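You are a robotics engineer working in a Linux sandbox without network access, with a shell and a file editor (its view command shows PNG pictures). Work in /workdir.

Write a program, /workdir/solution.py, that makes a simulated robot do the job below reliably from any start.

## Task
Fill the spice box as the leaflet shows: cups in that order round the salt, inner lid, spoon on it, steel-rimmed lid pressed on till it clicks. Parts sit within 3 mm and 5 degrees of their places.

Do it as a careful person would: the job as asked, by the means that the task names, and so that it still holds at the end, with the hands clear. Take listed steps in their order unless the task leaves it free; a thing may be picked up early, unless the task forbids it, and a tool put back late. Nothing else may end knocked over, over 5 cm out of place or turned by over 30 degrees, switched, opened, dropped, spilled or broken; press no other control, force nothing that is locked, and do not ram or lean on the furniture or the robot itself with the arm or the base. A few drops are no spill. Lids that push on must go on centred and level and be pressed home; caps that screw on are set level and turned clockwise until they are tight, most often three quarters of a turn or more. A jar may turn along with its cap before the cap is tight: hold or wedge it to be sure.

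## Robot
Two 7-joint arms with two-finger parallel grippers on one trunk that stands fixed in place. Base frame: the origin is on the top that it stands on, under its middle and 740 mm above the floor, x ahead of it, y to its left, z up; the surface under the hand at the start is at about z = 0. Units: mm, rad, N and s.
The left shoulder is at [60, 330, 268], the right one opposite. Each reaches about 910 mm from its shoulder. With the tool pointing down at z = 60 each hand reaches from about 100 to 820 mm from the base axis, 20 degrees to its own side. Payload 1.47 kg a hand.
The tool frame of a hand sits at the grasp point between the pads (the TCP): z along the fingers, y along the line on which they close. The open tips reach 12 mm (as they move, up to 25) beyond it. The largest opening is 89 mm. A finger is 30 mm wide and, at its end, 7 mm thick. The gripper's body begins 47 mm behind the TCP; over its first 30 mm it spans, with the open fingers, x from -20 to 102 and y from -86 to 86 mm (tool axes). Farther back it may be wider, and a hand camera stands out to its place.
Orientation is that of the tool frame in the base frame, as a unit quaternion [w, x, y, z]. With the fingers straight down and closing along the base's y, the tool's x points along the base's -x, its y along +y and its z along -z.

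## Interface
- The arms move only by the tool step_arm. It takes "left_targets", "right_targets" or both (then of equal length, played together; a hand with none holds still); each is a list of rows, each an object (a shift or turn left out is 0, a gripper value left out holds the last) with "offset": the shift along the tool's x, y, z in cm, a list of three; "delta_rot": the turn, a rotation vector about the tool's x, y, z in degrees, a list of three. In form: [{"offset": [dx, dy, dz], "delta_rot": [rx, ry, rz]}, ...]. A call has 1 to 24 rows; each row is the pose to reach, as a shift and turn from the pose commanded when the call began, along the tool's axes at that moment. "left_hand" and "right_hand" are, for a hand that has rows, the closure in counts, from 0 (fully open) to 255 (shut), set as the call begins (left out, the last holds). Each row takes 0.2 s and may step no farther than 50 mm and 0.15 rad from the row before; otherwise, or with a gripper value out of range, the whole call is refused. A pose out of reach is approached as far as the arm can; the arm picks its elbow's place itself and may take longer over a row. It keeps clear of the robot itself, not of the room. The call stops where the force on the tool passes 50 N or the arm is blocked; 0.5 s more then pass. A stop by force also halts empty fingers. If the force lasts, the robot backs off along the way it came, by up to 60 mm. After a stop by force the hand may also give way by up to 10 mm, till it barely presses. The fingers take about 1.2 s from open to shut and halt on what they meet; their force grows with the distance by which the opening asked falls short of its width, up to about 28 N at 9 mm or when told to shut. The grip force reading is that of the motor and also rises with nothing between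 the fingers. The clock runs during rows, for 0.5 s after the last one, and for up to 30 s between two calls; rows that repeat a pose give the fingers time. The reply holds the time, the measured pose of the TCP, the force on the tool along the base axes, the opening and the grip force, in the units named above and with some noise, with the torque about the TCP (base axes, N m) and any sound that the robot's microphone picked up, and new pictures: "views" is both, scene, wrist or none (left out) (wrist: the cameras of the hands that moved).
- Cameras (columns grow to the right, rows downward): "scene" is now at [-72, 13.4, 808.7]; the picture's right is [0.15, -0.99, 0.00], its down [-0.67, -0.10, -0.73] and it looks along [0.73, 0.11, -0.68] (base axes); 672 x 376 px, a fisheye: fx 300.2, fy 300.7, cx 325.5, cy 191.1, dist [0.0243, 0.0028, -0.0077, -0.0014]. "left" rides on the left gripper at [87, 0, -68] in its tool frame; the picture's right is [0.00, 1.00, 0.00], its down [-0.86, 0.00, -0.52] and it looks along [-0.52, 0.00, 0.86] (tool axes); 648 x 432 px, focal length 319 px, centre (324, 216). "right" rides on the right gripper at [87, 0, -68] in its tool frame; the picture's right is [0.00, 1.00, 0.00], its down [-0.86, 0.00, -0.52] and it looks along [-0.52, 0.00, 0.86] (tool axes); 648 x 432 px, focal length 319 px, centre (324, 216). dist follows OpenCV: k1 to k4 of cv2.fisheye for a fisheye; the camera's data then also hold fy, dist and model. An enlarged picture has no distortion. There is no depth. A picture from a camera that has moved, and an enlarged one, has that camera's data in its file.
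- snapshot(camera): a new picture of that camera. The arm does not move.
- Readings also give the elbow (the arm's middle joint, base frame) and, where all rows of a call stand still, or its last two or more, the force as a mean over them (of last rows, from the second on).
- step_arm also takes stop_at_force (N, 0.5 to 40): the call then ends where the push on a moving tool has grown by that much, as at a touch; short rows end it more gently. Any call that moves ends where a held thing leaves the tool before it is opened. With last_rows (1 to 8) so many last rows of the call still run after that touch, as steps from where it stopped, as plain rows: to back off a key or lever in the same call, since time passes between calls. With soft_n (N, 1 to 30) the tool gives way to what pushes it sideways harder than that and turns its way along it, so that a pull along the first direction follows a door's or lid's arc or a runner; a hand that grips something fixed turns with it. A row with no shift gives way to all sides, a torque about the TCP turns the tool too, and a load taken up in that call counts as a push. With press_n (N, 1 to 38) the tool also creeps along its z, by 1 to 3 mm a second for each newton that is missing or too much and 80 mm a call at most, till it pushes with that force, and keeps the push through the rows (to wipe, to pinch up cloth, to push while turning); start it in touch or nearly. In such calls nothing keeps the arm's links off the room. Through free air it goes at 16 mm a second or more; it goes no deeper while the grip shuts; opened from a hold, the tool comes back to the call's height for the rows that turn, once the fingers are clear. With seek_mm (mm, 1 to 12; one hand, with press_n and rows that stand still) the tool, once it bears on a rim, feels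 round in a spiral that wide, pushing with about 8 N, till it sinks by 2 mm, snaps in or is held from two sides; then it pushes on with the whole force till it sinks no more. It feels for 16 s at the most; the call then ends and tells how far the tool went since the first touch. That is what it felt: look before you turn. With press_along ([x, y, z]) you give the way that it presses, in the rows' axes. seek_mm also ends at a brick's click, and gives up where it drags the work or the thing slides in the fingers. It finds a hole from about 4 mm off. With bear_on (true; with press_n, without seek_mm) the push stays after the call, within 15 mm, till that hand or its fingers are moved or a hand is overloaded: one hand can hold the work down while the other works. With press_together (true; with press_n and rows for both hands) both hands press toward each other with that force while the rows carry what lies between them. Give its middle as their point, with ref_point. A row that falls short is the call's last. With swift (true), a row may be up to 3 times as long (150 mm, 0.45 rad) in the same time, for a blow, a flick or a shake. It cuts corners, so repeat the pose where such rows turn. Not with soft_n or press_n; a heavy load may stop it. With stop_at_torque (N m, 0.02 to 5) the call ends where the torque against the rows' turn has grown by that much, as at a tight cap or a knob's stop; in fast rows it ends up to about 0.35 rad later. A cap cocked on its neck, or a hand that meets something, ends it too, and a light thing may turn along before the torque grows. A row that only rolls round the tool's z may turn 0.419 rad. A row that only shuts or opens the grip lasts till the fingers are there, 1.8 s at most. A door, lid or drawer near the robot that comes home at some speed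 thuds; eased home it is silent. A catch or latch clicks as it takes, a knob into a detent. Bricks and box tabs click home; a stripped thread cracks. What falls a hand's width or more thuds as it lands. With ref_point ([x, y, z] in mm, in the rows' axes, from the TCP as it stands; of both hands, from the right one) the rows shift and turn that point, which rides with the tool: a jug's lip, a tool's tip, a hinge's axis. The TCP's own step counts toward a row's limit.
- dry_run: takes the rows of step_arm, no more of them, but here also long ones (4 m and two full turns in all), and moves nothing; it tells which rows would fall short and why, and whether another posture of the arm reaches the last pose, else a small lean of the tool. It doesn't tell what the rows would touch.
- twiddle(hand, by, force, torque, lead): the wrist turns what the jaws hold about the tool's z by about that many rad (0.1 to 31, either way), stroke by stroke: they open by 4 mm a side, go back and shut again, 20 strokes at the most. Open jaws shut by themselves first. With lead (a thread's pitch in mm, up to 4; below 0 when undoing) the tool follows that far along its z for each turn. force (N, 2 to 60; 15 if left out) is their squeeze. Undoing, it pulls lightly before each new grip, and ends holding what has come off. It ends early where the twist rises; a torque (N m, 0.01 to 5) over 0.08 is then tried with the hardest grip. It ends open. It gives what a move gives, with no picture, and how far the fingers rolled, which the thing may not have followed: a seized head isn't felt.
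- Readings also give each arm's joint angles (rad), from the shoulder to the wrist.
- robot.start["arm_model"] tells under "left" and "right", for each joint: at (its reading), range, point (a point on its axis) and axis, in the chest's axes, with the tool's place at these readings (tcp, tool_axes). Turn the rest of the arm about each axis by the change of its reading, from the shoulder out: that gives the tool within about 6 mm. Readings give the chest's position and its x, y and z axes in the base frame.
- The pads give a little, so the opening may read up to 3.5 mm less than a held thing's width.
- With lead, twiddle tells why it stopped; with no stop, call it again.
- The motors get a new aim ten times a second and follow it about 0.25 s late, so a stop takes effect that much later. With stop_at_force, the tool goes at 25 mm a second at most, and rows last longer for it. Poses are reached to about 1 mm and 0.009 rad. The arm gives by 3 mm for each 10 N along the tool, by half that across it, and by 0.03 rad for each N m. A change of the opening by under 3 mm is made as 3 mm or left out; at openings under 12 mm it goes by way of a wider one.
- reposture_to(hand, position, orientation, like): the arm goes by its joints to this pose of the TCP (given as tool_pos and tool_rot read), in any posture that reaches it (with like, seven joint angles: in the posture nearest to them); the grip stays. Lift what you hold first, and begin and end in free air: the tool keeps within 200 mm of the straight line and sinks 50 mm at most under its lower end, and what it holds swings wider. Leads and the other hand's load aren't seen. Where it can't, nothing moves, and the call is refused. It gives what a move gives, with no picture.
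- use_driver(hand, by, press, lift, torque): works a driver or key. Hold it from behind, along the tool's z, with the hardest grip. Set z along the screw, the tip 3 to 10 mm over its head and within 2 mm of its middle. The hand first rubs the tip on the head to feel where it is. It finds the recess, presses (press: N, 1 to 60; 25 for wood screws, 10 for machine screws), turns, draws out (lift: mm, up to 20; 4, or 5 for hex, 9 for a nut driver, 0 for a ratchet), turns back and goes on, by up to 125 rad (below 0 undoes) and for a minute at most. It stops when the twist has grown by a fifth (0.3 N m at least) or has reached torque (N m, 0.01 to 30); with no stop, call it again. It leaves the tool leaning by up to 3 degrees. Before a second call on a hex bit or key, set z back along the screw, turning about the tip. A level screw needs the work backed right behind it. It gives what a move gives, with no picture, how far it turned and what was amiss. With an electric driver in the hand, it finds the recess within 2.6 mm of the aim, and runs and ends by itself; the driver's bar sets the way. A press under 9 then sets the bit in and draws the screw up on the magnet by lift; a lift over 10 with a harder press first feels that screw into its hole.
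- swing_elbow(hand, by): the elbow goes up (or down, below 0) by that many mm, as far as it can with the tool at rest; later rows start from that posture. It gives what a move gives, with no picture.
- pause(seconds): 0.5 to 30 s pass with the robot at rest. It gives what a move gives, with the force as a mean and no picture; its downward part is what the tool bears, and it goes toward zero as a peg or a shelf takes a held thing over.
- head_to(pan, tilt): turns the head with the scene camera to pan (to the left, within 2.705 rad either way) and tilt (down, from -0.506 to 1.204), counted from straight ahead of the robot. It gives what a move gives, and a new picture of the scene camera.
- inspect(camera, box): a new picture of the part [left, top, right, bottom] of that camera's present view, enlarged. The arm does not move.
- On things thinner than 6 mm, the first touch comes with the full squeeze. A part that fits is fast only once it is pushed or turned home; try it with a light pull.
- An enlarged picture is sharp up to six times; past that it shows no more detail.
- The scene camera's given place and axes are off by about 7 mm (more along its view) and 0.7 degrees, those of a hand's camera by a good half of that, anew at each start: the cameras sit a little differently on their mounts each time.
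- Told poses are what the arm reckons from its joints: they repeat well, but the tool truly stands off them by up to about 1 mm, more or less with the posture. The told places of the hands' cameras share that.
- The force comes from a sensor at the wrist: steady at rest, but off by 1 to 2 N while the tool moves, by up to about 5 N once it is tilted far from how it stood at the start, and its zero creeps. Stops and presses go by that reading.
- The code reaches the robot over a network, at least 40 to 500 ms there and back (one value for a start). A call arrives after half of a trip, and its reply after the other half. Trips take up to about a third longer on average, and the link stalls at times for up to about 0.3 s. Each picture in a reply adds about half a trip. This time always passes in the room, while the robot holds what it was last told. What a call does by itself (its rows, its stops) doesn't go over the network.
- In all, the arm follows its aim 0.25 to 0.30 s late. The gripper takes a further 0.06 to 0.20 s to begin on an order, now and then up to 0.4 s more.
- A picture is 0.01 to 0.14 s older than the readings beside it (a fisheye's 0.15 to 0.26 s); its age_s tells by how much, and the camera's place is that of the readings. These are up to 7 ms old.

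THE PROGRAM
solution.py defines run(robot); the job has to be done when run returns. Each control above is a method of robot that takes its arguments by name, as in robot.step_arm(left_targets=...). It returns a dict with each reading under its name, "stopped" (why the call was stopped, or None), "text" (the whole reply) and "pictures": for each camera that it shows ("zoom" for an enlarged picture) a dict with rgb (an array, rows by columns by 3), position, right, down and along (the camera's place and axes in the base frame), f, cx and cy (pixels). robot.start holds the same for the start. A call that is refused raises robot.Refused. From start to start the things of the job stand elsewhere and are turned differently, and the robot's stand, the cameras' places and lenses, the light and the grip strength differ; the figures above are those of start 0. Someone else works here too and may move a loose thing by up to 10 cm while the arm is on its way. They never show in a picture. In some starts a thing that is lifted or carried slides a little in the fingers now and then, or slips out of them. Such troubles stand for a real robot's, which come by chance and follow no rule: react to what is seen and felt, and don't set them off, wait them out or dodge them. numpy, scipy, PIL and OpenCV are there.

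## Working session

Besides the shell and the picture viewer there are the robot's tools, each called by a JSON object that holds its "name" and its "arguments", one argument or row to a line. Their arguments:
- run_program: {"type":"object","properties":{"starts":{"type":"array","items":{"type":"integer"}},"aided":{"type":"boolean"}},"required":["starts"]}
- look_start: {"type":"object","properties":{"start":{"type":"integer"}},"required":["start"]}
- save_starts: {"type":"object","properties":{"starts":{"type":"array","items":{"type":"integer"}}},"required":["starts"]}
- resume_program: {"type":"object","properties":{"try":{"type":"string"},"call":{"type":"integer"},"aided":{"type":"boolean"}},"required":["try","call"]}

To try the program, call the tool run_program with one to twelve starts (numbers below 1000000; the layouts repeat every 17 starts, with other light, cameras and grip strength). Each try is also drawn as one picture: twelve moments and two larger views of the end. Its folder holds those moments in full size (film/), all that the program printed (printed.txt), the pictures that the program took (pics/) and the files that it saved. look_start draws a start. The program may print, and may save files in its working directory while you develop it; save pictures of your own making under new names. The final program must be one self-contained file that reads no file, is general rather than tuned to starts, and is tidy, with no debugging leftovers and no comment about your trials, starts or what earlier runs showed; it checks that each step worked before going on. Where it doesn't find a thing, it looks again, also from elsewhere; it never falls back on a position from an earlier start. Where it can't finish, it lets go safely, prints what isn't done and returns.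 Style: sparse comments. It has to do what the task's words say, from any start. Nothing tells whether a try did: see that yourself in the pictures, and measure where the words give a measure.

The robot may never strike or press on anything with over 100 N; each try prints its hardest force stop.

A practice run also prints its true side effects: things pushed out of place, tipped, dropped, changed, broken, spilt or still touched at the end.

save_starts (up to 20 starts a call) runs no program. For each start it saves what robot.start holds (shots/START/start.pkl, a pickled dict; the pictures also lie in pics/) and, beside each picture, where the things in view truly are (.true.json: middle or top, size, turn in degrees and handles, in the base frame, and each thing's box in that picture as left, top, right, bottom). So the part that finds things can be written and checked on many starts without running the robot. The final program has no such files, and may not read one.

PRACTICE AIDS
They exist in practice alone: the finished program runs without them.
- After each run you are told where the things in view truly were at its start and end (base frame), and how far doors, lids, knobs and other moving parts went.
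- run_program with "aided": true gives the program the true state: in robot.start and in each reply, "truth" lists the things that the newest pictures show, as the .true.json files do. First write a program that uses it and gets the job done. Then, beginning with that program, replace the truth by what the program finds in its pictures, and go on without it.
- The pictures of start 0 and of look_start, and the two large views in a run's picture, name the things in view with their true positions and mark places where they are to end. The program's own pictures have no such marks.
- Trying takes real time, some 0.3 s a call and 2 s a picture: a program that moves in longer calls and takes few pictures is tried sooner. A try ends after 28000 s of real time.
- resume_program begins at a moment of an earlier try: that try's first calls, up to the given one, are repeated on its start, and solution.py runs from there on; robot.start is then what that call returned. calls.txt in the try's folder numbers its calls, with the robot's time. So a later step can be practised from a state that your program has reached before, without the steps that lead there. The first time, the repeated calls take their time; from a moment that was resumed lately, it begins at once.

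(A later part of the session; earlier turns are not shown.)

{"name": "run_program", "arguments": {
  "starts": [171,172,173,174,176,177,179,180,182,183,185,186],
  "aided": true
}}

```text
start 171: the program ran to its end; ended at 761 s after 474 calls; force stops 0; side effects: none; picture: runs/023_start171/film.png
truly, at the start (base frame, mm): round spice box middle [340.0, -150.0, 37.0], turned -90.0 degrees; turmeric cup middle [217.0, -576.0, 29.0], turned -70.0 degrees; mustard seed cup middle [215.0, 215.0, 29.0], turned 87.0 degrees; chilli powder cup middle [254.0, 79.0, 29.0], turned -96.0 degrees; urad dal cup middle [157.0, -410.0, 17.0], turned 5.0 degrees; cumin seed cup middle [484.0, -52.0, 29.0], turned 168.0 degrees; red lentil cup middle [172.0, 15.0, 17.0], turned -103.0 degrees; cardamom cup middle [509.0, -192.0, 29.0], turned 73.0 degrees; coriander seed cup middle [152.0, -238.0, 17.0], turned -83.0 degrees; salt cup middle [233.0, 294.0, 25.0], turned 171.0 degrees; flat inner lid middle [420.0, 95.0, 22.0], turned -90.0 degrees; brass spice spoon middle [308.0, -528.0, 26.0], turned -90.0 degrees; deep window lid middle [480.0, -381.0, 36.0], turned 90.0 degrees; blue work board middle [370.0, -150.0, 10.0], turned -90.0 degrees; spice box leaflet middle [645.0, 50.0, 133.0], turned -90.0 degrees
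truly, at the end (base frame, mm): round spice box middle [340.0, -150.0, 37.0], turned -90.0 degrees; turmeric cup middle [407.0, -151.0, 33.0], turned 39.0 degrees; mustard seed cup middle [388.0, -103.0, 33.0], turned 157.0 degrees; chilli powder cup middle [341.0, -83.0, 33.0], turned -93.0 degrees; urad dal cup middle [293.0, -102.0, 33.0], turned -171.0 degrees; cumin seed cup middle [272.0, -150.0, 33.0], turned 142.0 degrees; red lentil cup middle [294.0, -197.0, 33.0], turned -98.0 degrees; cardamom cup middle [339.0, -217.0, 33.0], turned -4.0 degrees; coriander seed cup middle [387.0, -197.0, 33.0], turned -158.0 degrees; salt cup middle [341.0, -150.0, 33.0], turned 63.0 degrees; flat inner lid middle [341.0, -150.0, 60.0], turned -120.0 degrees; brass spice spoon middle [290.0, -150.0, 59.0], turned -91.0 degrees; deep window lid middle [340.0, -150.0, 76.0], turned 144.0 degrees

start 172: the program ran to its end; ended at 730 s after 508 calls; force stops 0; side effects: none; picture: runs/023_start172/film.png
truly, at the start (base frame, mm): round spice box middle [340.0, -50.0, 37.0], turned -90.0 degrees; turmeric cup middle [174.0, -294.0, 17.0], turned 2.0 degrees; mustard seed cup middle [174.0, 172.0, 17.0], turned 60.0 degrees; chilli powder cup middle [181.0, 40.0, 22.0], turned 101.0 degrees; urad dal cup middle [166.0, -415.0, 17.0], turned 98.0 degrees; cumin seed cup middle [489.0, 14.0, 29.0], turned 14.0 degrees; red lentil cup middle [272.0, 277.0, 29.0], turned 138.0 degrees; cardamom cup middle [559.0, -146.0, 22.0], turned -172.0 degrees; coriander seed cup middle [185.0, -102.0, 23.0], turned 37.0 degrees; salt cup middle [217.0, 378.0, 29.0], turned -173.0 degrees; flat inner lid middle [420.0, 195.0, 22.0], turned -90.0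 degrees; brass spice spoon middle [308.0, -428.0, 26.0], turned -90.0 degrees; deep window lid middle [425.0, -295.0, 36.0], turned -90.0 degrees; blue work board middle [370.0, -50.0, 10.0], turned -90.0 degrees; spice box leaflet middle [645.0, 150.0, 133.0], turned -90.0 degrees
truly, at the end (base frame, mm): round spice box middle [340.0, -50.0, 37.0], turned -90.0 degrees; turmeric cup middle [407.0, -51.0, 33.0], turned 6.0 degrees; mustard seed cup middle [388.0, -2.0, 33.0], turned 155.0 degrees; chilli powder cup middle [341.0, 17.0, 33.0], turned -17.0 degrees; urad dal cup middle [293.0, -2.0, 33.0], turned -112.0 degrees; cumin seed cup middle [273.0, -50.0, 33.0], turned -15.0 degrees; red lentil cup middle [293.0, -97.0, 33.0], turned 84.0 degrees; cardamom cup middle [340.0, -117.0, 33.0], turned 93.0 degrees; coriander seed cup middle [388.0, -98.0, 33.0], turned 1.0 degrees; salt cup middle [341.0, -50.0, 33.0], turned 112.0 degrees; flat inner lid middle [340.0, -50.0, 60.0], turned -150.0 degrees; brass spice spoon middle [289.0, -50.0, 59.0], turned -90.0 degrees; deep window lid middle [340.0, -50.0, 76.0], turned -50.0 degrees

start 173: the program ran to its end; ended at 807 s after 559 calls; force stops 0; side effects: none; picture: runs/023_start173/film.png
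truly, at the start (base frame, mm): round spice box middle [340.0, -100.0, 37.0], turned -90.0 degrees; turmeric cup middle [207.0, -265.0, 29.0], turned 123.0 degrees; mustard seed cup middle [254.0, 164.0, 29.0], turned 151.0 degrees; chilli powder cup middle [181.0, 49.0, 22.0], turned -77.0 degrees; urad dal cup middle [209.0, -494.0, 29.0], turned -113.0 degrees; cumin seed cup middle [500.0, -50.0, 29.0], turned -90.0 degrees; red lentil cup middle [256.0, 294.0, 29.0], turned 72.0 degrees; cardamom cup middle [500.0, -150.0, 29.0], turned -90.0 degrees; coriander seed cup middle [159.0, -99.0, 17.0], turned -79.0 degrees; salt cup middle [167.0, 148.0, 17.0], turned 5.0 degrees; flat inner lid middle [432.0, 202.0, 22.0], turned 93.0 degrees; brass spice spoon middle [308.0, -478.0, 26.0], turned -90.0 degrees; deep window lid middle [505.0, -379.0, 36.0], turned -47.0 degrees; blue work board middle [370.0, -100.0, 10.0], turned -90.0 degrees; spice box leaflet middle [645.0, 100.0, 133.0], turned -90.0 degrees
truly, at the end (base frame, mm): round spice box middle [340.0, -100.0, 37.0], turned -90.0 degrees; turmeric cup middle [406.0, -100.0, 33.0], turned -24.0 degrees; mustard seed cup middle [387.0, -52.0, 33.0], turned 116.0 degrees; chilli powder cup middle [341.0, -32.0, 33.0], turned -54.0 degrees; urad dal cup middle [293.0, -52.0, 33.0], turned 58.0 degrees; cumin seed cup middle [273.0, -101.0, 33.0], turned 141.0 degrees; red lentil cup middle [293.0, -147.0, 33.0], turned -49.0 degrees; cardamom cup middle [339.0, -167.0, 33.0], turned -124.0 degrees; coriander seed cup middle [388.0, -146.0, 33.0], turned -63.0 degrees; salt cup middle [341.0, -99.0, 33.0], turned 5.0 degrees; flat inner lid middle [339.0, -100.0, 60.0], turned 53.0 degrees;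 brass spice spoon middle [290.0, -100.0, 59.0], turned -90.0 degrees; deep window lid middle [340.0, -100.0, 76.0], turned 12.0 degrees

start 174: the program ran to its end; ended at 855 s after 436 calls; force stops 0; side effects: none; picture: runs/023_start174/film.png
truly, at the start (base frame, mm): round spice box middle [340.0, -150.0, 37.0], turned -90.0 degrees; turmeric cup middle [176.0, -184.0, 17.0], turned 45.0 degrees; mustard seed cup middle [146.0, -32.0, 17.0], turned -105.0 degrees; chilli powder cup middle [150.0, 70.0, 17.0], turned 136.0 degrees; urad dal cup middle [205.0, -569.0, 29.0], turned -128.0 degrees; cumin seed cup middle [486.0, -63.0, 29.0], turned -108.0 degrees; red lentil cup middle [244.0, 152.0, 29.0], turned -172.0 degrees; cardamom cup middle [520.0, -244.0, 29.0], turned 52.0 degrees; salt cup middle [294.0, 295.0, 24.0], turned -134.0 degrees; flat inner lid middle [420.0, 95.0, 22.0], turned -90.0 degrees; brass spice spoon middle [308.0, -528.0, 26.0], turned -90.0 degrees; deep window lid middle [468.0, -434.0, 36.0], turned 102.0 degrees; blue work board middle [370.0, -150.0, 10.0], turned -90.0 degrees; spice box leaflet middle [645.0, 50.0, 133.0], turned -90.0 degrees
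truly, at the end (base frame, mm): round spice box middle [340.0, -150.0, 37.0], turned -90.0 degrees; turmeric cup middle [408.0, -150.0, 33.0], turned 34.0 degrees; mustard seed cup middle [389.0, -103.0, 33.0], turned -73.0 degrees; chilli powder cup middle [340.0, -83.0, 33.0], turned 105.0 degrees; urad dal cup middle [294.0, -102.0, 33.0], turned 6.0 degrees; cumin seed cup middle [274.0, -149.0, 33.0], turned -164.0 degrees; red lentil cup middle [293.0, -197.0, 33.0], turned 152.0 degrees; cardamom cup middle [340.0, -217.0, 33.0], turned 78.0 degrees; coriander seed cup middle [387.0, -197.0, 33.0], turned 85.0 degrees; salt cup middle [341.0, -149.0, 33.0], turned 138.0 degrees; flat inner lid middle [342.0, -150.0, 60.0], turned -120.0 degrees; brass spice spoon middle [289.0, -150.0, 59.0], turned -91.0 degrees; deep window lid middle [340.0, -150.0, 76.0], turned 142.0 degrees

start 176: the program ran to its end; ended at 1045 s after 602 calls; force stops 0; side effects: none; picture: runs/023_start176/film.png
truly, at the start (base frame, mm): round spice box middle [352.0, -67.0, 37.0], turned 178.0 degrees; turmeric cup middle [170.0, -33.0, 17.0], turned -96.0 degrees; mustard seed cup middle [176.0, 137.0, 17.0], turned 31.0 degrees; chilli powder cup middle [147.0, 260.0, 17.0], turned -15.0 degrees; urad dal cup middle [153.0, -204.0, 17.0], turned -93.0 degrees; cumin seed cup middle [500.0, 0.0, 29.0], turned -90.0 degrees; red lentil cup middle [242.0, 78.0, 29.0], turned -3.0 degrees; cardamom cup middle [503.0, -175.0, 29.0], turned -174.0 degrees; coriander seed cup middle [212.0, -304.0, 29.0], turned -173.0 degrees; salt cup middle [318.0, 368.0, 29.0], turned 34.0 degrees; flat inner lid middle [420.0, 195.0, 22.0], turned -90.0 degrees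; brass spice spoon middle [308.0, -428.0, 26.0], turned -90.0 degrees; deep window lid middle [486.0, -364.0, 36.0], turned 28.0 degrees; spice box leaflet middle [645.0, 150.0, 133.0], turned -90.0 degrees; blue work board middle [370.0, -50.0, 10.0], turned -90.0 degrees
truly, at the end (base frame, mm): round spice box middle [352.0, -67.0, 37.0], turned 178.0 degrees; turmeric cup middle [420.0, -69.0, 33.0], turned -128.0 degrees; mustard seed cup middle [400.0, -20.0, 33.0], turned 73.0 degrees; chilli powder cup middle [354.0, 0.0, 33.0], turned -2.0 degrees; urad dal cup middle [306.0, -18.0, 33.0], turned -35.0 degrees; cumin seed cup middle [286.0, -65.0, 33.0], turned -154.0 degrees; red lentil cup middle [304.0, -113.0, 33.0], turned 0.0 degrees; cardamom cup middle [351.0, -134.0, 33.0], turned -167.0 degrees; coriander seed cup middle [397.0, -115.0, 33.0], turned -102.0 degrees; salt cup middle [352.0, -66.0, 33.0], turned -41.0 degrees; flat inner lid middle [352.0, -68.0, 60.0], turned -130.0 degrees; brass spice spoon middle [303.0, -65.0, 59.0], turned -91.0 degrees; deep window lid middle [352.0, -67.0, 76.0], turned 68.0 degrees

start 177: the program ran to its end; ended at 865 s after 472 calls; force stops 0; side effects: none; picture: runs/023_start177/film.png
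truly, at the start (base frame, mm): round spice box middle [340.0, -150.0, 37.0], turned -90.0 degrees; mustard seed cup middle [151.0, 74.0, 17.0], turned -5.0 degrees; chilli powder cup middle [204.0, 167.0, 29.0], turned -158.0 degrees; urad dal cup middle [250.0, -420.0, 29.0], turned 67.0 degrees; cumin seed cup middle [500.0, -100.0, 29.0], turned -90.0 degrees; red lentil cup middle [180.0, -71.0, 22.0], turned 100.0 degrees; cardamom cup middle [461.0, -313.0, 29.0], turned 102.0 degrees; coriander seed cup middle [245.0, -343.0, 29.0], turned 170.0 degrees; salt cup middle [259.0, 266.0, 29.0], turned 145.0 degrees; flat inner lid middle [420.0, 95.0, 22.0], turned -90.0 degrees; brass spice spoon middle [308.0, -528.0, 26.0], turned -90.0 degrees; deep window lid middle [446.0, -494.0, 36.0], turned -1.0 degrees; spice box leaflet middle [645.0, 50.0, 133.0], turned -90.0 degrees; blue work board middle [370.0, -150.0, 10.0], turned -90.0 degrees
truly, at the end (base frame, mm): round spice box middle [340.0, -150.0, 37.0], turned -90.0 degrees; turmeric cup middle [408.0, -150.0, 33.0], turned -179.0 degrees; mustard seed cup middle [388.0, -102.0, 33.0], turned -52.0 degrees; chilli powder cup middle [340.0, -82.0, 33.0], turned -89.0 degrees; urad dal cup middle [293.0, -102.0, 33.0], turned 128.0 degrees; cumin seed cup middle [273.0, -151.0, 33.0], turned -117.0 degrees; red lentil cup middle [293.0, -198.0, 33.0], turned -23.0 degrees; cardamom cup middle [340.0, -217.0, 33.0], turned 123.0 degrees; coriander seed cup middle [387.0, -197.0, 33.0], turned -38.0 degrees; salt cup middle [340.0, -150.0, 33.0], turned 91.0 degrees; flat inner lid middle [340.0, -150.0, 60.0], turned -124.0 degrees; brass spice spoon middle [291.0, -149.0, 59.0], turned -90.0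 degrees; deep window lid middle [340.0, -150.0, 76.0], turned 49.0 degrees

start 179: the program ran to its end; ended at 344 s after 205 calls; force stops 0; side effects: none; picture: runs/023_start179/film.png
truly, at the start (base frame, mm): round spice box middle [340.0, 150.0, 37.0], turned -90.0 degrees; turmeric cup middle [175.0, 195.0, 17.0], turned 102.0 degrees; chilli powder cup middle [258.0, 318.0, 29.0], turned 115.0 degrees; urad dal cup middle [210.0, -206.0, 29.0], turned -68.0 degrees; cumin seed cup middle [494.0, 218.0, 29.0], turned -54.0 degrees; red lentil cup middle [169.0, 67.0, 17.0], turned 21.0 degrees; cardamom cup middle [505.0, 47.0, 29.0], turned -106.0 degrees; coriander seed cup middle [148.0, -86.0, 17.0], turned -130.0 degrees; flat inner lid middle [417.0, 426.0, 22.0], turned -2.0 degrees; brass spice spoon middle [308.0, -228.0, 26.0], turned -90.0 degrees; deep window lid middle [500.0, -152.0, 36.0], turned 86.0 degrees; blue work board middle [370.0, 150.0, 10.0], turned -90.0 degrees; spice box leaflet middle [648.0, 354.0, 133.0], turned -90.0 degrees
truly, at the end (base frame, mm): round spice box middle [340.0, 150.0, 37.0], turned -90.0 degrees; turmeric cup middle [273.0, 149.0, 33.0], turned 122.0 degrees; mustard seed cup middle [386.0, 198.0, 33.0], turned 6.0 degrees; chilli powder cup middle [340.0, 217.0, 33.0], turned 68.0 degrees; urad dal cup middle [293.0, 197.0, 33.0], turned -36.0 degrees; cumin seed cup middle [494.0, 218.0, 29.0], turned -54.0 degrees; red lentil cup middle [169.0, 67.0, 17.0], turned 21.0 degrees; cardamom cup middle [505.0, 47.0, 29.0], turned -106.0 degrees; coriander seed cup middle [148.0, -86.0, 17.0], turned -130.0 degrees; salt cup middle [340.0, 150.0, 33.0], turned 53.0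 degrees; flat inner lid middle [417.0, 426.0, 22.0], turned -2.0 degrees; brass spice spoon middle [308.0, -228.0, 26.0], turned -90.0 degrees; deep window lid middle [500.0, -152.0, 36.0], turned 86.0 degrees

start 180: the program ran to its end; ended at 884 s after 521 calls; force stops 0; side effects: none; picture: runs/023_start180/film.png
truly, at the start (base frame, mm): round spice box middle [340.0, -50.0, 37.0], turned -90.0 degrees; turmeric cup middle [179.0, -39.0, 17.0], turned -10.0 degrees; mustard seed cup middle [283.0, 211.0, 29.0], turned 2.0 degrees; chilli powder cup middle [173.0, 21.0, 17.0], turned -179.0 degrees; urad dal cup middle [180.0, -231.0, 17.0], turned 70.0 degrees; cumin seed cup middle [497.0, 34.0, 29.0], turned -27.0 degrees; red lentil cup middle [154.0, 183.0, 17.0], turned 159.0 degrees; cardamom cup middle [505.0, -64.0, 29.0], turned -16.0 degrees; coriander seed cup middle [249.0, -432.0, 29.0], turned 109.0 degrees; salt cup middle [215.0, 356.0, 29.0], turned 118.0 degrees; flat inner lid middle [420.0, 195.0, 22.0], turned -90.0 degrees; brass spice spoon middle [308.0, -428.0, 26.0], turned -90.0 degrees; deep window lid middle [478.0, -328.0, 36.0], turned 76.0 degrees; spice box leaflet middle [645.0, 150.0, 133.0], turned -90.0 degrees; blue work board middle [370.0, -50.0, 10.0], turned -90.0 degrees
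truly, at the end (base frame, mm): round spice box middle [340.0, -50.0, 37.0], turned -90.0 degrees; turmeric cup middle [408.0, -50.0, 33.0], turned -36.0 degrees; mustard seed cup middle [388.0, -2.0, 33.0], turned 47.0 degrees; chilli powder cup middle [340.0, 16.0, 33.0], turned 159.0 degrees; urad dal cup middle [292.0, -2.0, 33.0], turned -170.0 degrees; cumin seed cup middle [273.0, -51.0, 33.0], turned -59.0 degrees; red lentil cup middle [293.0, -97.0, 33.0], turned -180.0 degrees; cardamom cup middle [340.0, -117.0, 33.0], turned -77.0 degrees; coriander seed cup middle [388.0, -96.0, 33.0], turned 79.0 degrees; salt cup middle [340.0, -50.0, 33.0], turned 47.0 degrees; flat inner lid middle [341.0, -49.0, 60.0], turned -128.0 degrees; brass spice spoon middle [290.0, -50.0, 59.0], turned -91.0 degrees; deep window lid middle [340.0, -50.0, 76.0], turned 116.0 degrees

start 182: the program ran to its end; ended at 684 s after 409 calls; force stops 0; side effects: none; picture: runs/023_start182/film.png
truly, at the start (base frame, mm): round spice box middle [340.0, -50.0, 37.0], turned -90.0 degrees; turmeric cup middle [246.0, -307.0, 29.0], turned 113.0 degrees; mustard seed cup middle [246.0, 325.0, 29.0], turned 68.0 degrees; chilli powder cup middle [179.0, 15.0, 22.0], turned 180.0 degrees; urad dal cup middle [173.0, -278.0, 17.0], turned 63.0 degrees; cumin seed cup middle [487.0, 42.0, 29.0], turned 6.0 degrees; red lentil cup middle [160.0, 74.0, 17.0], turned -81.0 degrees; cardamom cup middle [492.0, -59.0, 29.0], turned 84.0 degrees; coriander seed cup middle [177.0, -424.0, 17.0], turned -144.0 degrees; salt cup middle [153.0, 193.0, 17.0], turned 88.0 degrees; flat inner lid middle [420.0, 195.0, 22.0], turned -90.0 degrees; brass spice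 spoon middle [308.0, -428.0, 26.0], turned -90.0 degrees; deep window lid middle [462.0, -393.0, 36.0], turned 11.0 degrees; blue work board middle [370.0, -50.0, 10.0], turned -90.0 degrees; spice box leaflet middle [645.0, 150.0, 133.0], turned -90.0 degrees
truly, at the end (base frame, mm): round spice box middle [340.0, -50.0, 37.0], turned -90.0 degrees; turmeric cup middle [407.0, -49.0, 33.0], turned 111.0 degrees; mustard seed cup middle [387.0, -3.0, 33.0], turned 120.0 degrees; chilli powder cup middle [340.0, 16.0, 33.0], turned -155.0 degrees; urad dal cup middle [292.0, -3.0, 33.0], turned -161.0 degrees; cumin seed cup middle [273.0, -50.0, 33.0], turned -24.0 degrees; red lentil cup middle [292.0, -98.0, 33.0], turned -103.0 degrees; cardamom cup middle [340.0, -117.0, 33.0], turned 13.0 degrees; coriander seed cup middle [387.0, -97.0, 33.0], turned 63.0 degrees; salt cup middle [341.0, -50.0, 33.0], turned 68.0 degrees; flat inner lid middle [340.0, -51.0, 60.0], turned -130.0 degrees; brass spice spoon middle [290.0, -50.0, 59.0], turned -90.0 degrees; deep window lid middle [340.0, -50.0, 76.0], turned 61.0 degrees

start 183: the program ran to its end; ended at 261 s after 135 calls; force stops 0; side effects: none; picture: runs/023_start183/film.png
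truly, at the start (base frame, mm): round spice box middle [340.0, -50.0, 37.0], turned -90.0 degrees; turmeric cup middle [207.0, -241.0, 29.0], turned -62.0 degrees; mustard seed cup middle [180.0, 20.0, 22.0], turned 163.0 degrees; chilli powder cup middle [171.0, 179.0, 17.0], turned -46.0 degrees; urad dal cup middle [170.0, -329.0, 17.0], turned 114.0 degrees; cumin seed cup middle [500.0, 0.0, 29.0], turned -90.0 degrees; red lentil cup middle [277.0, 181.0, 29.0], turned 145.0 degrees; cardamom cup middle [532.0, -157.0, 29.0], turned 159.0 degrees; coriander seed cup middle [168.0, -118.0, 17.0], turned -171.0 degrees; salt cup middle [221.0, 372.0, 29.0], turned 87.0 degrees; flat inner lid middle [420.0, 195.0, 22.0], turned -90.0 degrees; brass spice spoon middle [308.0, -428.0, 26.0], turned -90.0 degrees; deep window lid middle [495.0, -348.0, 36.0], turned 174.0 degrees; blue work board middle [370.0, -50.0, 10.0], turned -90.0 degrees; spice box leaflet middle [645.0, 150.0, 133.0], turned -90.0 degrees
truly, at the end (base frame, mm): round spice box middle [340.0, -50.0, 37.0], turned -90.0 degrees; turmeric cup middle [207.0, -241.0, 29.0], turned -62.0 degrees; mustard seed cup middle [180.0, 20.0, 22.0], turned 163.0 degrees; chilli powder cup middle [171.0, 179.0, 17.0], turned -46.0 degrees; urad dal cup middle [170.0, -329.0, 17.0], turned 114.0 degrees; cumin seed cup middle [500.0, 0.0, 29.0], turned -90.0 degrees; red lentil cup middle [277.0, 181.0, 29.0], turned 145.0 degrees; cardamom cup middle [532.0, -157.0, 29.0], turned 159.0 degrees; coriander seed cup middle [168.0, -118.0, 17.0], turned -171.0 degrees; salt cup middle [221.0, 372.0, 29.0], turned 87.0 degrees; flat inner lid middle [420.0, 195.0, 22.0], turned -90.0 degrees; brass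 spice spoon middle [308.0, -428.0, 26.0], turned -90.0 degrees; deep window lid middle [495.0, -348.0, 36.0], turned 174.0 degrees; blue work board middle [370.0, -50.0, 10.0], turned -90.0 degrees; spice box leaflet middle [645.0, 150.0, 133.0], turned -90.0 degrees

start 185: the program ran to its end; ended at 669 s after 498 calls; force stops 0; side effects: none; picture: runs/023_start185/film.png
truly, at the start (base frame, mm): round spice box middle [340.0, 50.0, 37.0], turned -90.0 degrees; turmeric cup middle [173.0, -248.0, 17.0], turned 176.0 degrees; mustard seed cup middle [156.0, 248.0, 17.0], turned -20.0 degrees; chilli powder cup middle [181.0, 3.0, 17.0], turned 169.0 degrees; urad dal cup middle [147.0, -81.0, 17.0], turned -93.0 degrees; cumin seed cup middle [494.0, 132.0, 29.0], turned 119.0 degrees; red lentil cup middle [147.0, 106.0, 17.0], turned -18.0 degrees; cardamom cup middle [560.0, -38.0, 22.0], turned 94.0 degrees; coriander seed cup middle [186.0, -361.0, 23.0], turned -78.0 degrees; salt cup middle [316.0, 450.0, 29.0], turned -69.0 degrees; flat inner lid middle [420.0, 295.0, 22.0], turned -90.0 degrees; brass spice spoon middle [308.0, -328.0, 26.0], turned -90.0 degrees; deep window lid middle [506.0, -223.0, 36.0], turned 52.0 degrees; blue work board middle [370.0, 50.0, 10.0], turned -90.0 degrees; spice box leaflet middle [647.0, 248.0, 133.0], turned -89.0 degrees
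truly, at the end (base frame, mm): round spice box middle [340.0, 50.0, 37.0], turned -90.0 degrees; turmeric cup middle [408.0, 50.0, 33.0], turned -94.0 degrees; mustard seed cup middle [388.0, 98.0, 33.0], turned 78.0 degrees; chilli powder cup middle [339.0, 117.0, 33.0], turned -162.0 degrees; urad dal cup middle [292.0, 99.0, 33.0], turned -38.0 degrees; cumin seed cup middle [274.0, 50.0, 33.0], turned 88.0 degrees; red lentil cup middle [293.0, 2.0, 33.0], turned -55.0 degrees; cardamom cup middle [340.0, -17.0, 33.0], turned 105.0 degrees; coriander seed cup middle [388.0, 3.0, 33.0], turned -47.0 degrees; salt cup middle [340.0, 50.0, 33.0], turned -144.0 degrees; flat inner lid middle [341.0, 50.0, 60.0], turned -130.0 degrees; brass spice spoon middle [290.0, 50.0, 59.0], turned -90.0 degrees; deep window lid middle [340.0, 50.0, 76.0], turned 92.0 degrees

start 186: the program ran to its end; ended at 524 s after 303 calls; force stops 0; side effects: none; picture: runs/023_start186/film.png
truly, at the start (base frame, mm): round spice box middle [340.0, -50.0, 37.0], turned -90.0 degrees; turmeric cup middle [247.0, -411.0, 29.0], turned -100.0 degrees; mustard seed cup middle [162.0, 376.0, 20.0], turned 80.0 degrees; chilli powder cup middle [166.0, -205.0, 17.0], turned 21.0 degrees; urad dal cup middle [223.0, -518.0, 20.0], turned 174.0 degrees; cumin seed cup middle [500.0, 0.0, 29.0], turned -90.0 degrees; red lentil cup middle [299.0, 398.0, 22.0], turned -15.0 degrees; cardamom cup middle [509.0, -134.0, 29.0], turned 93.0 degrees; coriander seed cup middle [213.0, -301.0, 29.0], turned 64.0 degrees; salt cup middle [165.0, 207.0, 17.0], turned -169.0 degrees; flat inner lid middle [420.0, 195.0, 22.0], turned -90.0 degrees; brass spice spoon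 middle [308.0, -428.0, 26.0], turned -90.0 degrees; deep window lid middle [482.0, -354.0, 36.0], turned 127.0 degrees; spice box leaflet middle [645.0, 150.0, 133.0], turned -90.0 degrees; blue work board middle [370.0, -50.0, 10.0], turned -90.0 degrees
truly, at the end (base frame, mm): round spice box middle [340.0, -50.0, 37.0], turned -90.0 degrees; turmeric cup middle [407.0, -50.0, 33.0], turned -77.0 degrees; mustard seed cup middle [387.0, -2.0, 33.0], turned 10.0 degrees; chilli powder cup middle [341.0, 18.0, 33.0], turned -75.0 degrees; urad dal cup middle [293.0, -2.0, 33.0], turned 21.0 degrees; cumin seed cup middle [500.0, 0.0, 29.0], turned -90.0 degrees; red lentil cup middle [299.0, 398.0, 22.0], turned -15.0 degrees; cardamom cup middle [344.0, -118.0, 44.0], turned 68.0 degrees; coriander seed cup middle [388.0, -98.0, 33.0], turned 136.0 degrees; salt cup middle [340.0, -49.0, 33.0], turned 176.0 degrees; flat inner lid middle [420.0, 195.0, 22.0], turned -90.0 degrees; brass spice spoon middle [308.0, -428.0, 26.0], turned -90.0 degrees; deep window lid middle [482.0, -354.0, 36.0], turned 127.0 degrees
```

```bash
cd /workdir && for s in 179 183 186; do echo "== $s"; grep -v "^ *$" runs/023_start$s/printed.txt | tail -42 | cut -c1-200; done
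```

```text
== 179
   down 1.0 13.0 False [ 0.5 -0.4] [0.5, -0.1, -0.4]
   confirm [-0.6 -0.4 -1. ] 0.2 0.91
DONE mustard seed 273.8
 plan turmeric True left 4.5 side -30 lean 12 [ 0.8 -0.7 -0.   2.8  0.   1.2  0.2]
   see turmeric [175.4 194.1  16.5] 1.4 0.93
      colour [ 0.29  1.12  4.69 -4.11] 1 [  1. 202.]
   near [175.7 193.6  17.4] 1.2 0.94
   grip 43.6 [ 0.1  0.8 -0.5]
INJECT turmeric 5 291.2
Trying again: injected slip
   see turmeric [358.3 146.7  63.8] 9.8 0.81
      colour [-0.01  0.03  5.05 -4.24] 530 [19. 31.]
   see turmeric [361.6 144.8  84.2] 145.5 0.71
   see turmeric [272.6 148.4  32.9] 0.1 0.79
      colour [ 0.29  1.1   4.68 -4.29] 1 [  1. 201.]
Trying again: there was no way to take the turmeric
   see turmeric [272.5 148.5  32.8] 0.1 0.81
      colour [ 0.29  1.09  4.72 -4.28] 1 [  1. 198.]
Trying again: there was no way to take the turmeric
   see turmeric [272.5 148.5  32.8] 0.1 0.8
      colour [ 0.29  1.1   4.67 -4.26] 1 [  1. 201.]
Trying again: there was no way to take the turmeric
   see turmeric [271.3 148.5  31.7] 1.2 0.81
      colour [ 0.29  1.09  4.73 -4.25] 1 [  1. 197.]
Trying again: there was no way to take the turmeric
   see turmeric [275.2 148.4  35.4] 2.6 0.85
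      colour [ 0.29  1.1   4.7  -4.31] 1 [  1. 201.]
Trying again: there was no way to take the turmeric
   see turmeric [273.1 148.4  33.4] 0.1 0.8
      colour [ 0.29  1.1   4.72 -4.29] 1 [  1. 200.]
Trying again: there was no way to take the turmeric
   see turmeric [272.5 148.4  32.8] 0.1 0.81
      colour [ 0.29  1.09  4.76 -4.34] 1 [  1. 199.]
Trying again: there was no way to take the turmeric
   see turmeric [272.6 148.5  32.9] 0.1 0.81
      colour [ 0.29  1.09  4.79 -4.28] 1 [  1. 195.]
Trying again: there was no way to take the turmeric
   see turmeric [272.5 148.5  32.8] 0.1 0.81
      colour [ 0.29  1.09  4.75 -4.28] 1 [  1. 197.]
Trying again: there was no way to take the turmeric
FAILED turmeric the turmeric could not be placed
Stopped, because the turmeric could not be placed. Not done: turmeric, coriander seed, cardamom, red lentil, cumin seed, inner lid, spoon, steel-rimmed lid
== 183
   refused left [330. -52. 330.] [ 0.9 -0.  -0.   1.7  0.1  1.4 -2.1] it found no way there; nothing moved
   refused left [ 377. -102.  147.] [ 0.9  0.3  0.   1.9  0.   0.9 -0. ] it found no way there; nothing moved
   refused left [ 377. -102.  147.] [ 0.9  0.3  0.   1.9  0.   0.9 -0. ] it found no way there; nothing moved
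   refused left [ 377. -102.  330.] [ 0.9  0.2  0.   1.5  0.   1.4 -0. ] it found no way there; nothing moved
   refused left [ 377. -102.  147.] [ 0.9  0.3  0.   1.9  0.   0.9 -0. ] it found no way there; nothing moved
   refused left [ 377. -102.  330.] [ 0.9  0.2  0.   1.5  0.   1.4 -0. ] it found no way there; nothing moved
   refused left [ 377. -102.  147.] [ 0.9  0.3  0.   1.9  0.   0.9 -0. ] it found no way there; nothing moved
   refused left [ 377. -102.  330.] [ 0.9  0.2  0.   1.5  0.   1.4 -0. ] it found no way there; nothing moved
   refused left [343. -42. 190.] [ 0.9  0.1  0.   2.1 -0.1  1.1  2.2] it found no way there; nothing moved
   refused left [343. -42. 190.] [ 0.9  0.1  0.   2.1 -0.1  1.1  2.2] it found no way there; nothing moved
   refused left [343. -42. 330.] [ 0.9 -0.   0.   1.7 -0.1  1.4  2.1] it found no way there; nothing moved
   refused left [343. -42. 190.] [ 0.9  0.1  0.   2.1 -0.1  1.1  2.2] it found no way there; nothing moved
   refused left [343. -42. 330.] [ 0.9 -0.   0.   1.7 -0.1  1.4  2.1] it found no way there; nothing moved
   refused left [343. -42. 190.] [ 0.9  0.1  0.   2.1 -0.1  1.1  2.2] it found no way there; nothing moved
   refused left [343. -42. 330.] [ 0.9 -0.   0.   1.7 -0.1  1.4  2.1] it found no way there; nothing moved
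   refused left [329. -48. 232.] [ 1.  -0.2  0.1  2.4 -0.5  0.7  1.1] it found no way there; nothing moved
   refused left [329. -48. 232.] [ 1.  -0.2  0.1  2.4 -0.5  0.7  1.1] it found no way there; nothing moved
   refused left [329. -48. 330.] [ 1.  -0.3  0.1  2.2 -0.4  1.   1. ] it found no way there; nothing moved
   refused left [329. -48. 232.] [ 1.  -0.2  0.1  2.4 -0.5  0.7  1.1] it found no way there; nothing moved
   refused left [329. -48. 330.] [ 1.  -0.3  0.1  2.2 -0.4  1.   1. ] it found no way there; nothing moved
   refused left [329. -48. 232.] [ 1.  -0.2  0.1  2.4 -0.5  0.7  1.1] it found no way there; nothing moved
   refused left [329. -48. 330.] [ 1.  -0.3  0.1  2.2 -0.4  1.   1. ] it found no way there; nothing moved
Traceback (most recent call last):
  File "solution.py", line 1737, in run
    _run(_Spy(robot))
    ~~~~^^^^^^^^^^^^^
  File "solution.py", line 1682, in run
    job.fill()
    ~~~~~~~~^^
  File "solution.py", line 1662, in fill
    self.survey()
    ~~~~~~~~~~~^^
  File "solution.py", line 1247, in survey
    self.calibrate(hand)
    ~~~~~~~~~~~~~~^^^^^^
  File "solution.py", line 1217, in calibrate
    quality, box = calibrate([view for view in views if view is not None], self.room.box)
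                   ~~~~~~~~~^^^^^^^^^^^^^^^^^^^^^^^^^^^^^^^^^^^^^^^^^^^^^^^^^^^^^^^^^^^^^
  File "solution.py", line 482, in calibrate
    mount = views[0].mount
            ~~~~~^^^
IndexError: list index out of range
== 186
   in hand [-0.5 -0.9  0.6] 0.6 0.96
   box 0.83 [340.18 -48.31  12.23  -0.17]
   down -0.1 15.8 False [-0.  -0.4] [0.4, 0.2, 0.4]
   confirm [-0.6 -0.3 -1.2] 0.9 0.92
DONE turmeric 430.8
 plan coriander seed True right 6.3 side 240 lean 12 [ 0.6 -0.2 -0.1  2.6  3.  -1.  -0.4]
   see coriander seed [ 213.3 -299.8   28.5] 2.1 0.97
      colour [ 0.23  0.45  4.55 -2.67] 2 [ 2. 18.]
   near [ 213.4 -299.5   28.4] 3.0 0.85
   grip 42.3 [-0.8  0.  -0.4]
   in hand [ 0.5 -0.2  0.3] 1.3 0.75
   box 0.7 [339.71 -48.51  12.2   -0.27]
   down 0.6 16.2 False [-0.1 -0.1] [-0.2, -0.2, 0.3]
   confirm [ 1.  -0.1 -0.7] 0.2 0.95
DONE coriander seed 459.2
 plan cardamom True right 1.5 side 255 lean 0 [ 0.4  0.1 -0.   2.1  0.   0.9  2.3]
   see cardamom [ 508.9 -133.5   29.9] 0.1 0.84
      colour [-0.12  0.64  4.69 -3.05] 1 [ 1. 66.]
   near [ 508.9 -133.5   29.9] 0.3 0.84
   grip 43.5 [-0.2 -0.7 -0.2]
INJECT cardamom 8 480.6
Trying again: injected slip
   see cardamom [ 344.5 -117.9   44.8] 107.6 0.83
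Trying again: there was no way to take the cardamom
   see cardamom [ 344.4 -117.3   44. ] 107.5 0.83
Trying again: there was no way to take the cardamom
   see cardamom [ 344.7 -117.6   45.3] 108.1 0.84
Trying again: there was no way to take the cardamom
   see cardamom [ 344.5 -117.7   44.7] 107.7 0.88
Trying again: there was no way to take the cardamom
   see cardamom [ 344.5 -117.3   44.2] 107.6 0.81
Trying again: there was no way to take the cardamom
   see cardamom [ 344.5 -117.4   44.2] 107.6 0.85
Trying again: there was no way to take the cardamom
   see cardamom [ 344.5 -117.6   44.5] 107.7 0.87
Trying again: there was no way to take the cardamom
   see cardamom [ 344.4 -117.3   43.6] 107.6 0.83
Trying again: there was no way to take the cardamom
   see cardamom [ 344.5 -117.8   44.8] 107.8 0.83
Trying again: there was no way to take the cardamom
FAILED cardamom the cardamom could not be placed
Stopped, because the cardamom could not be placed. Not done: cardamom, red lentil, cumin seed, inner lid, spoon, steel-rimmed lid
```

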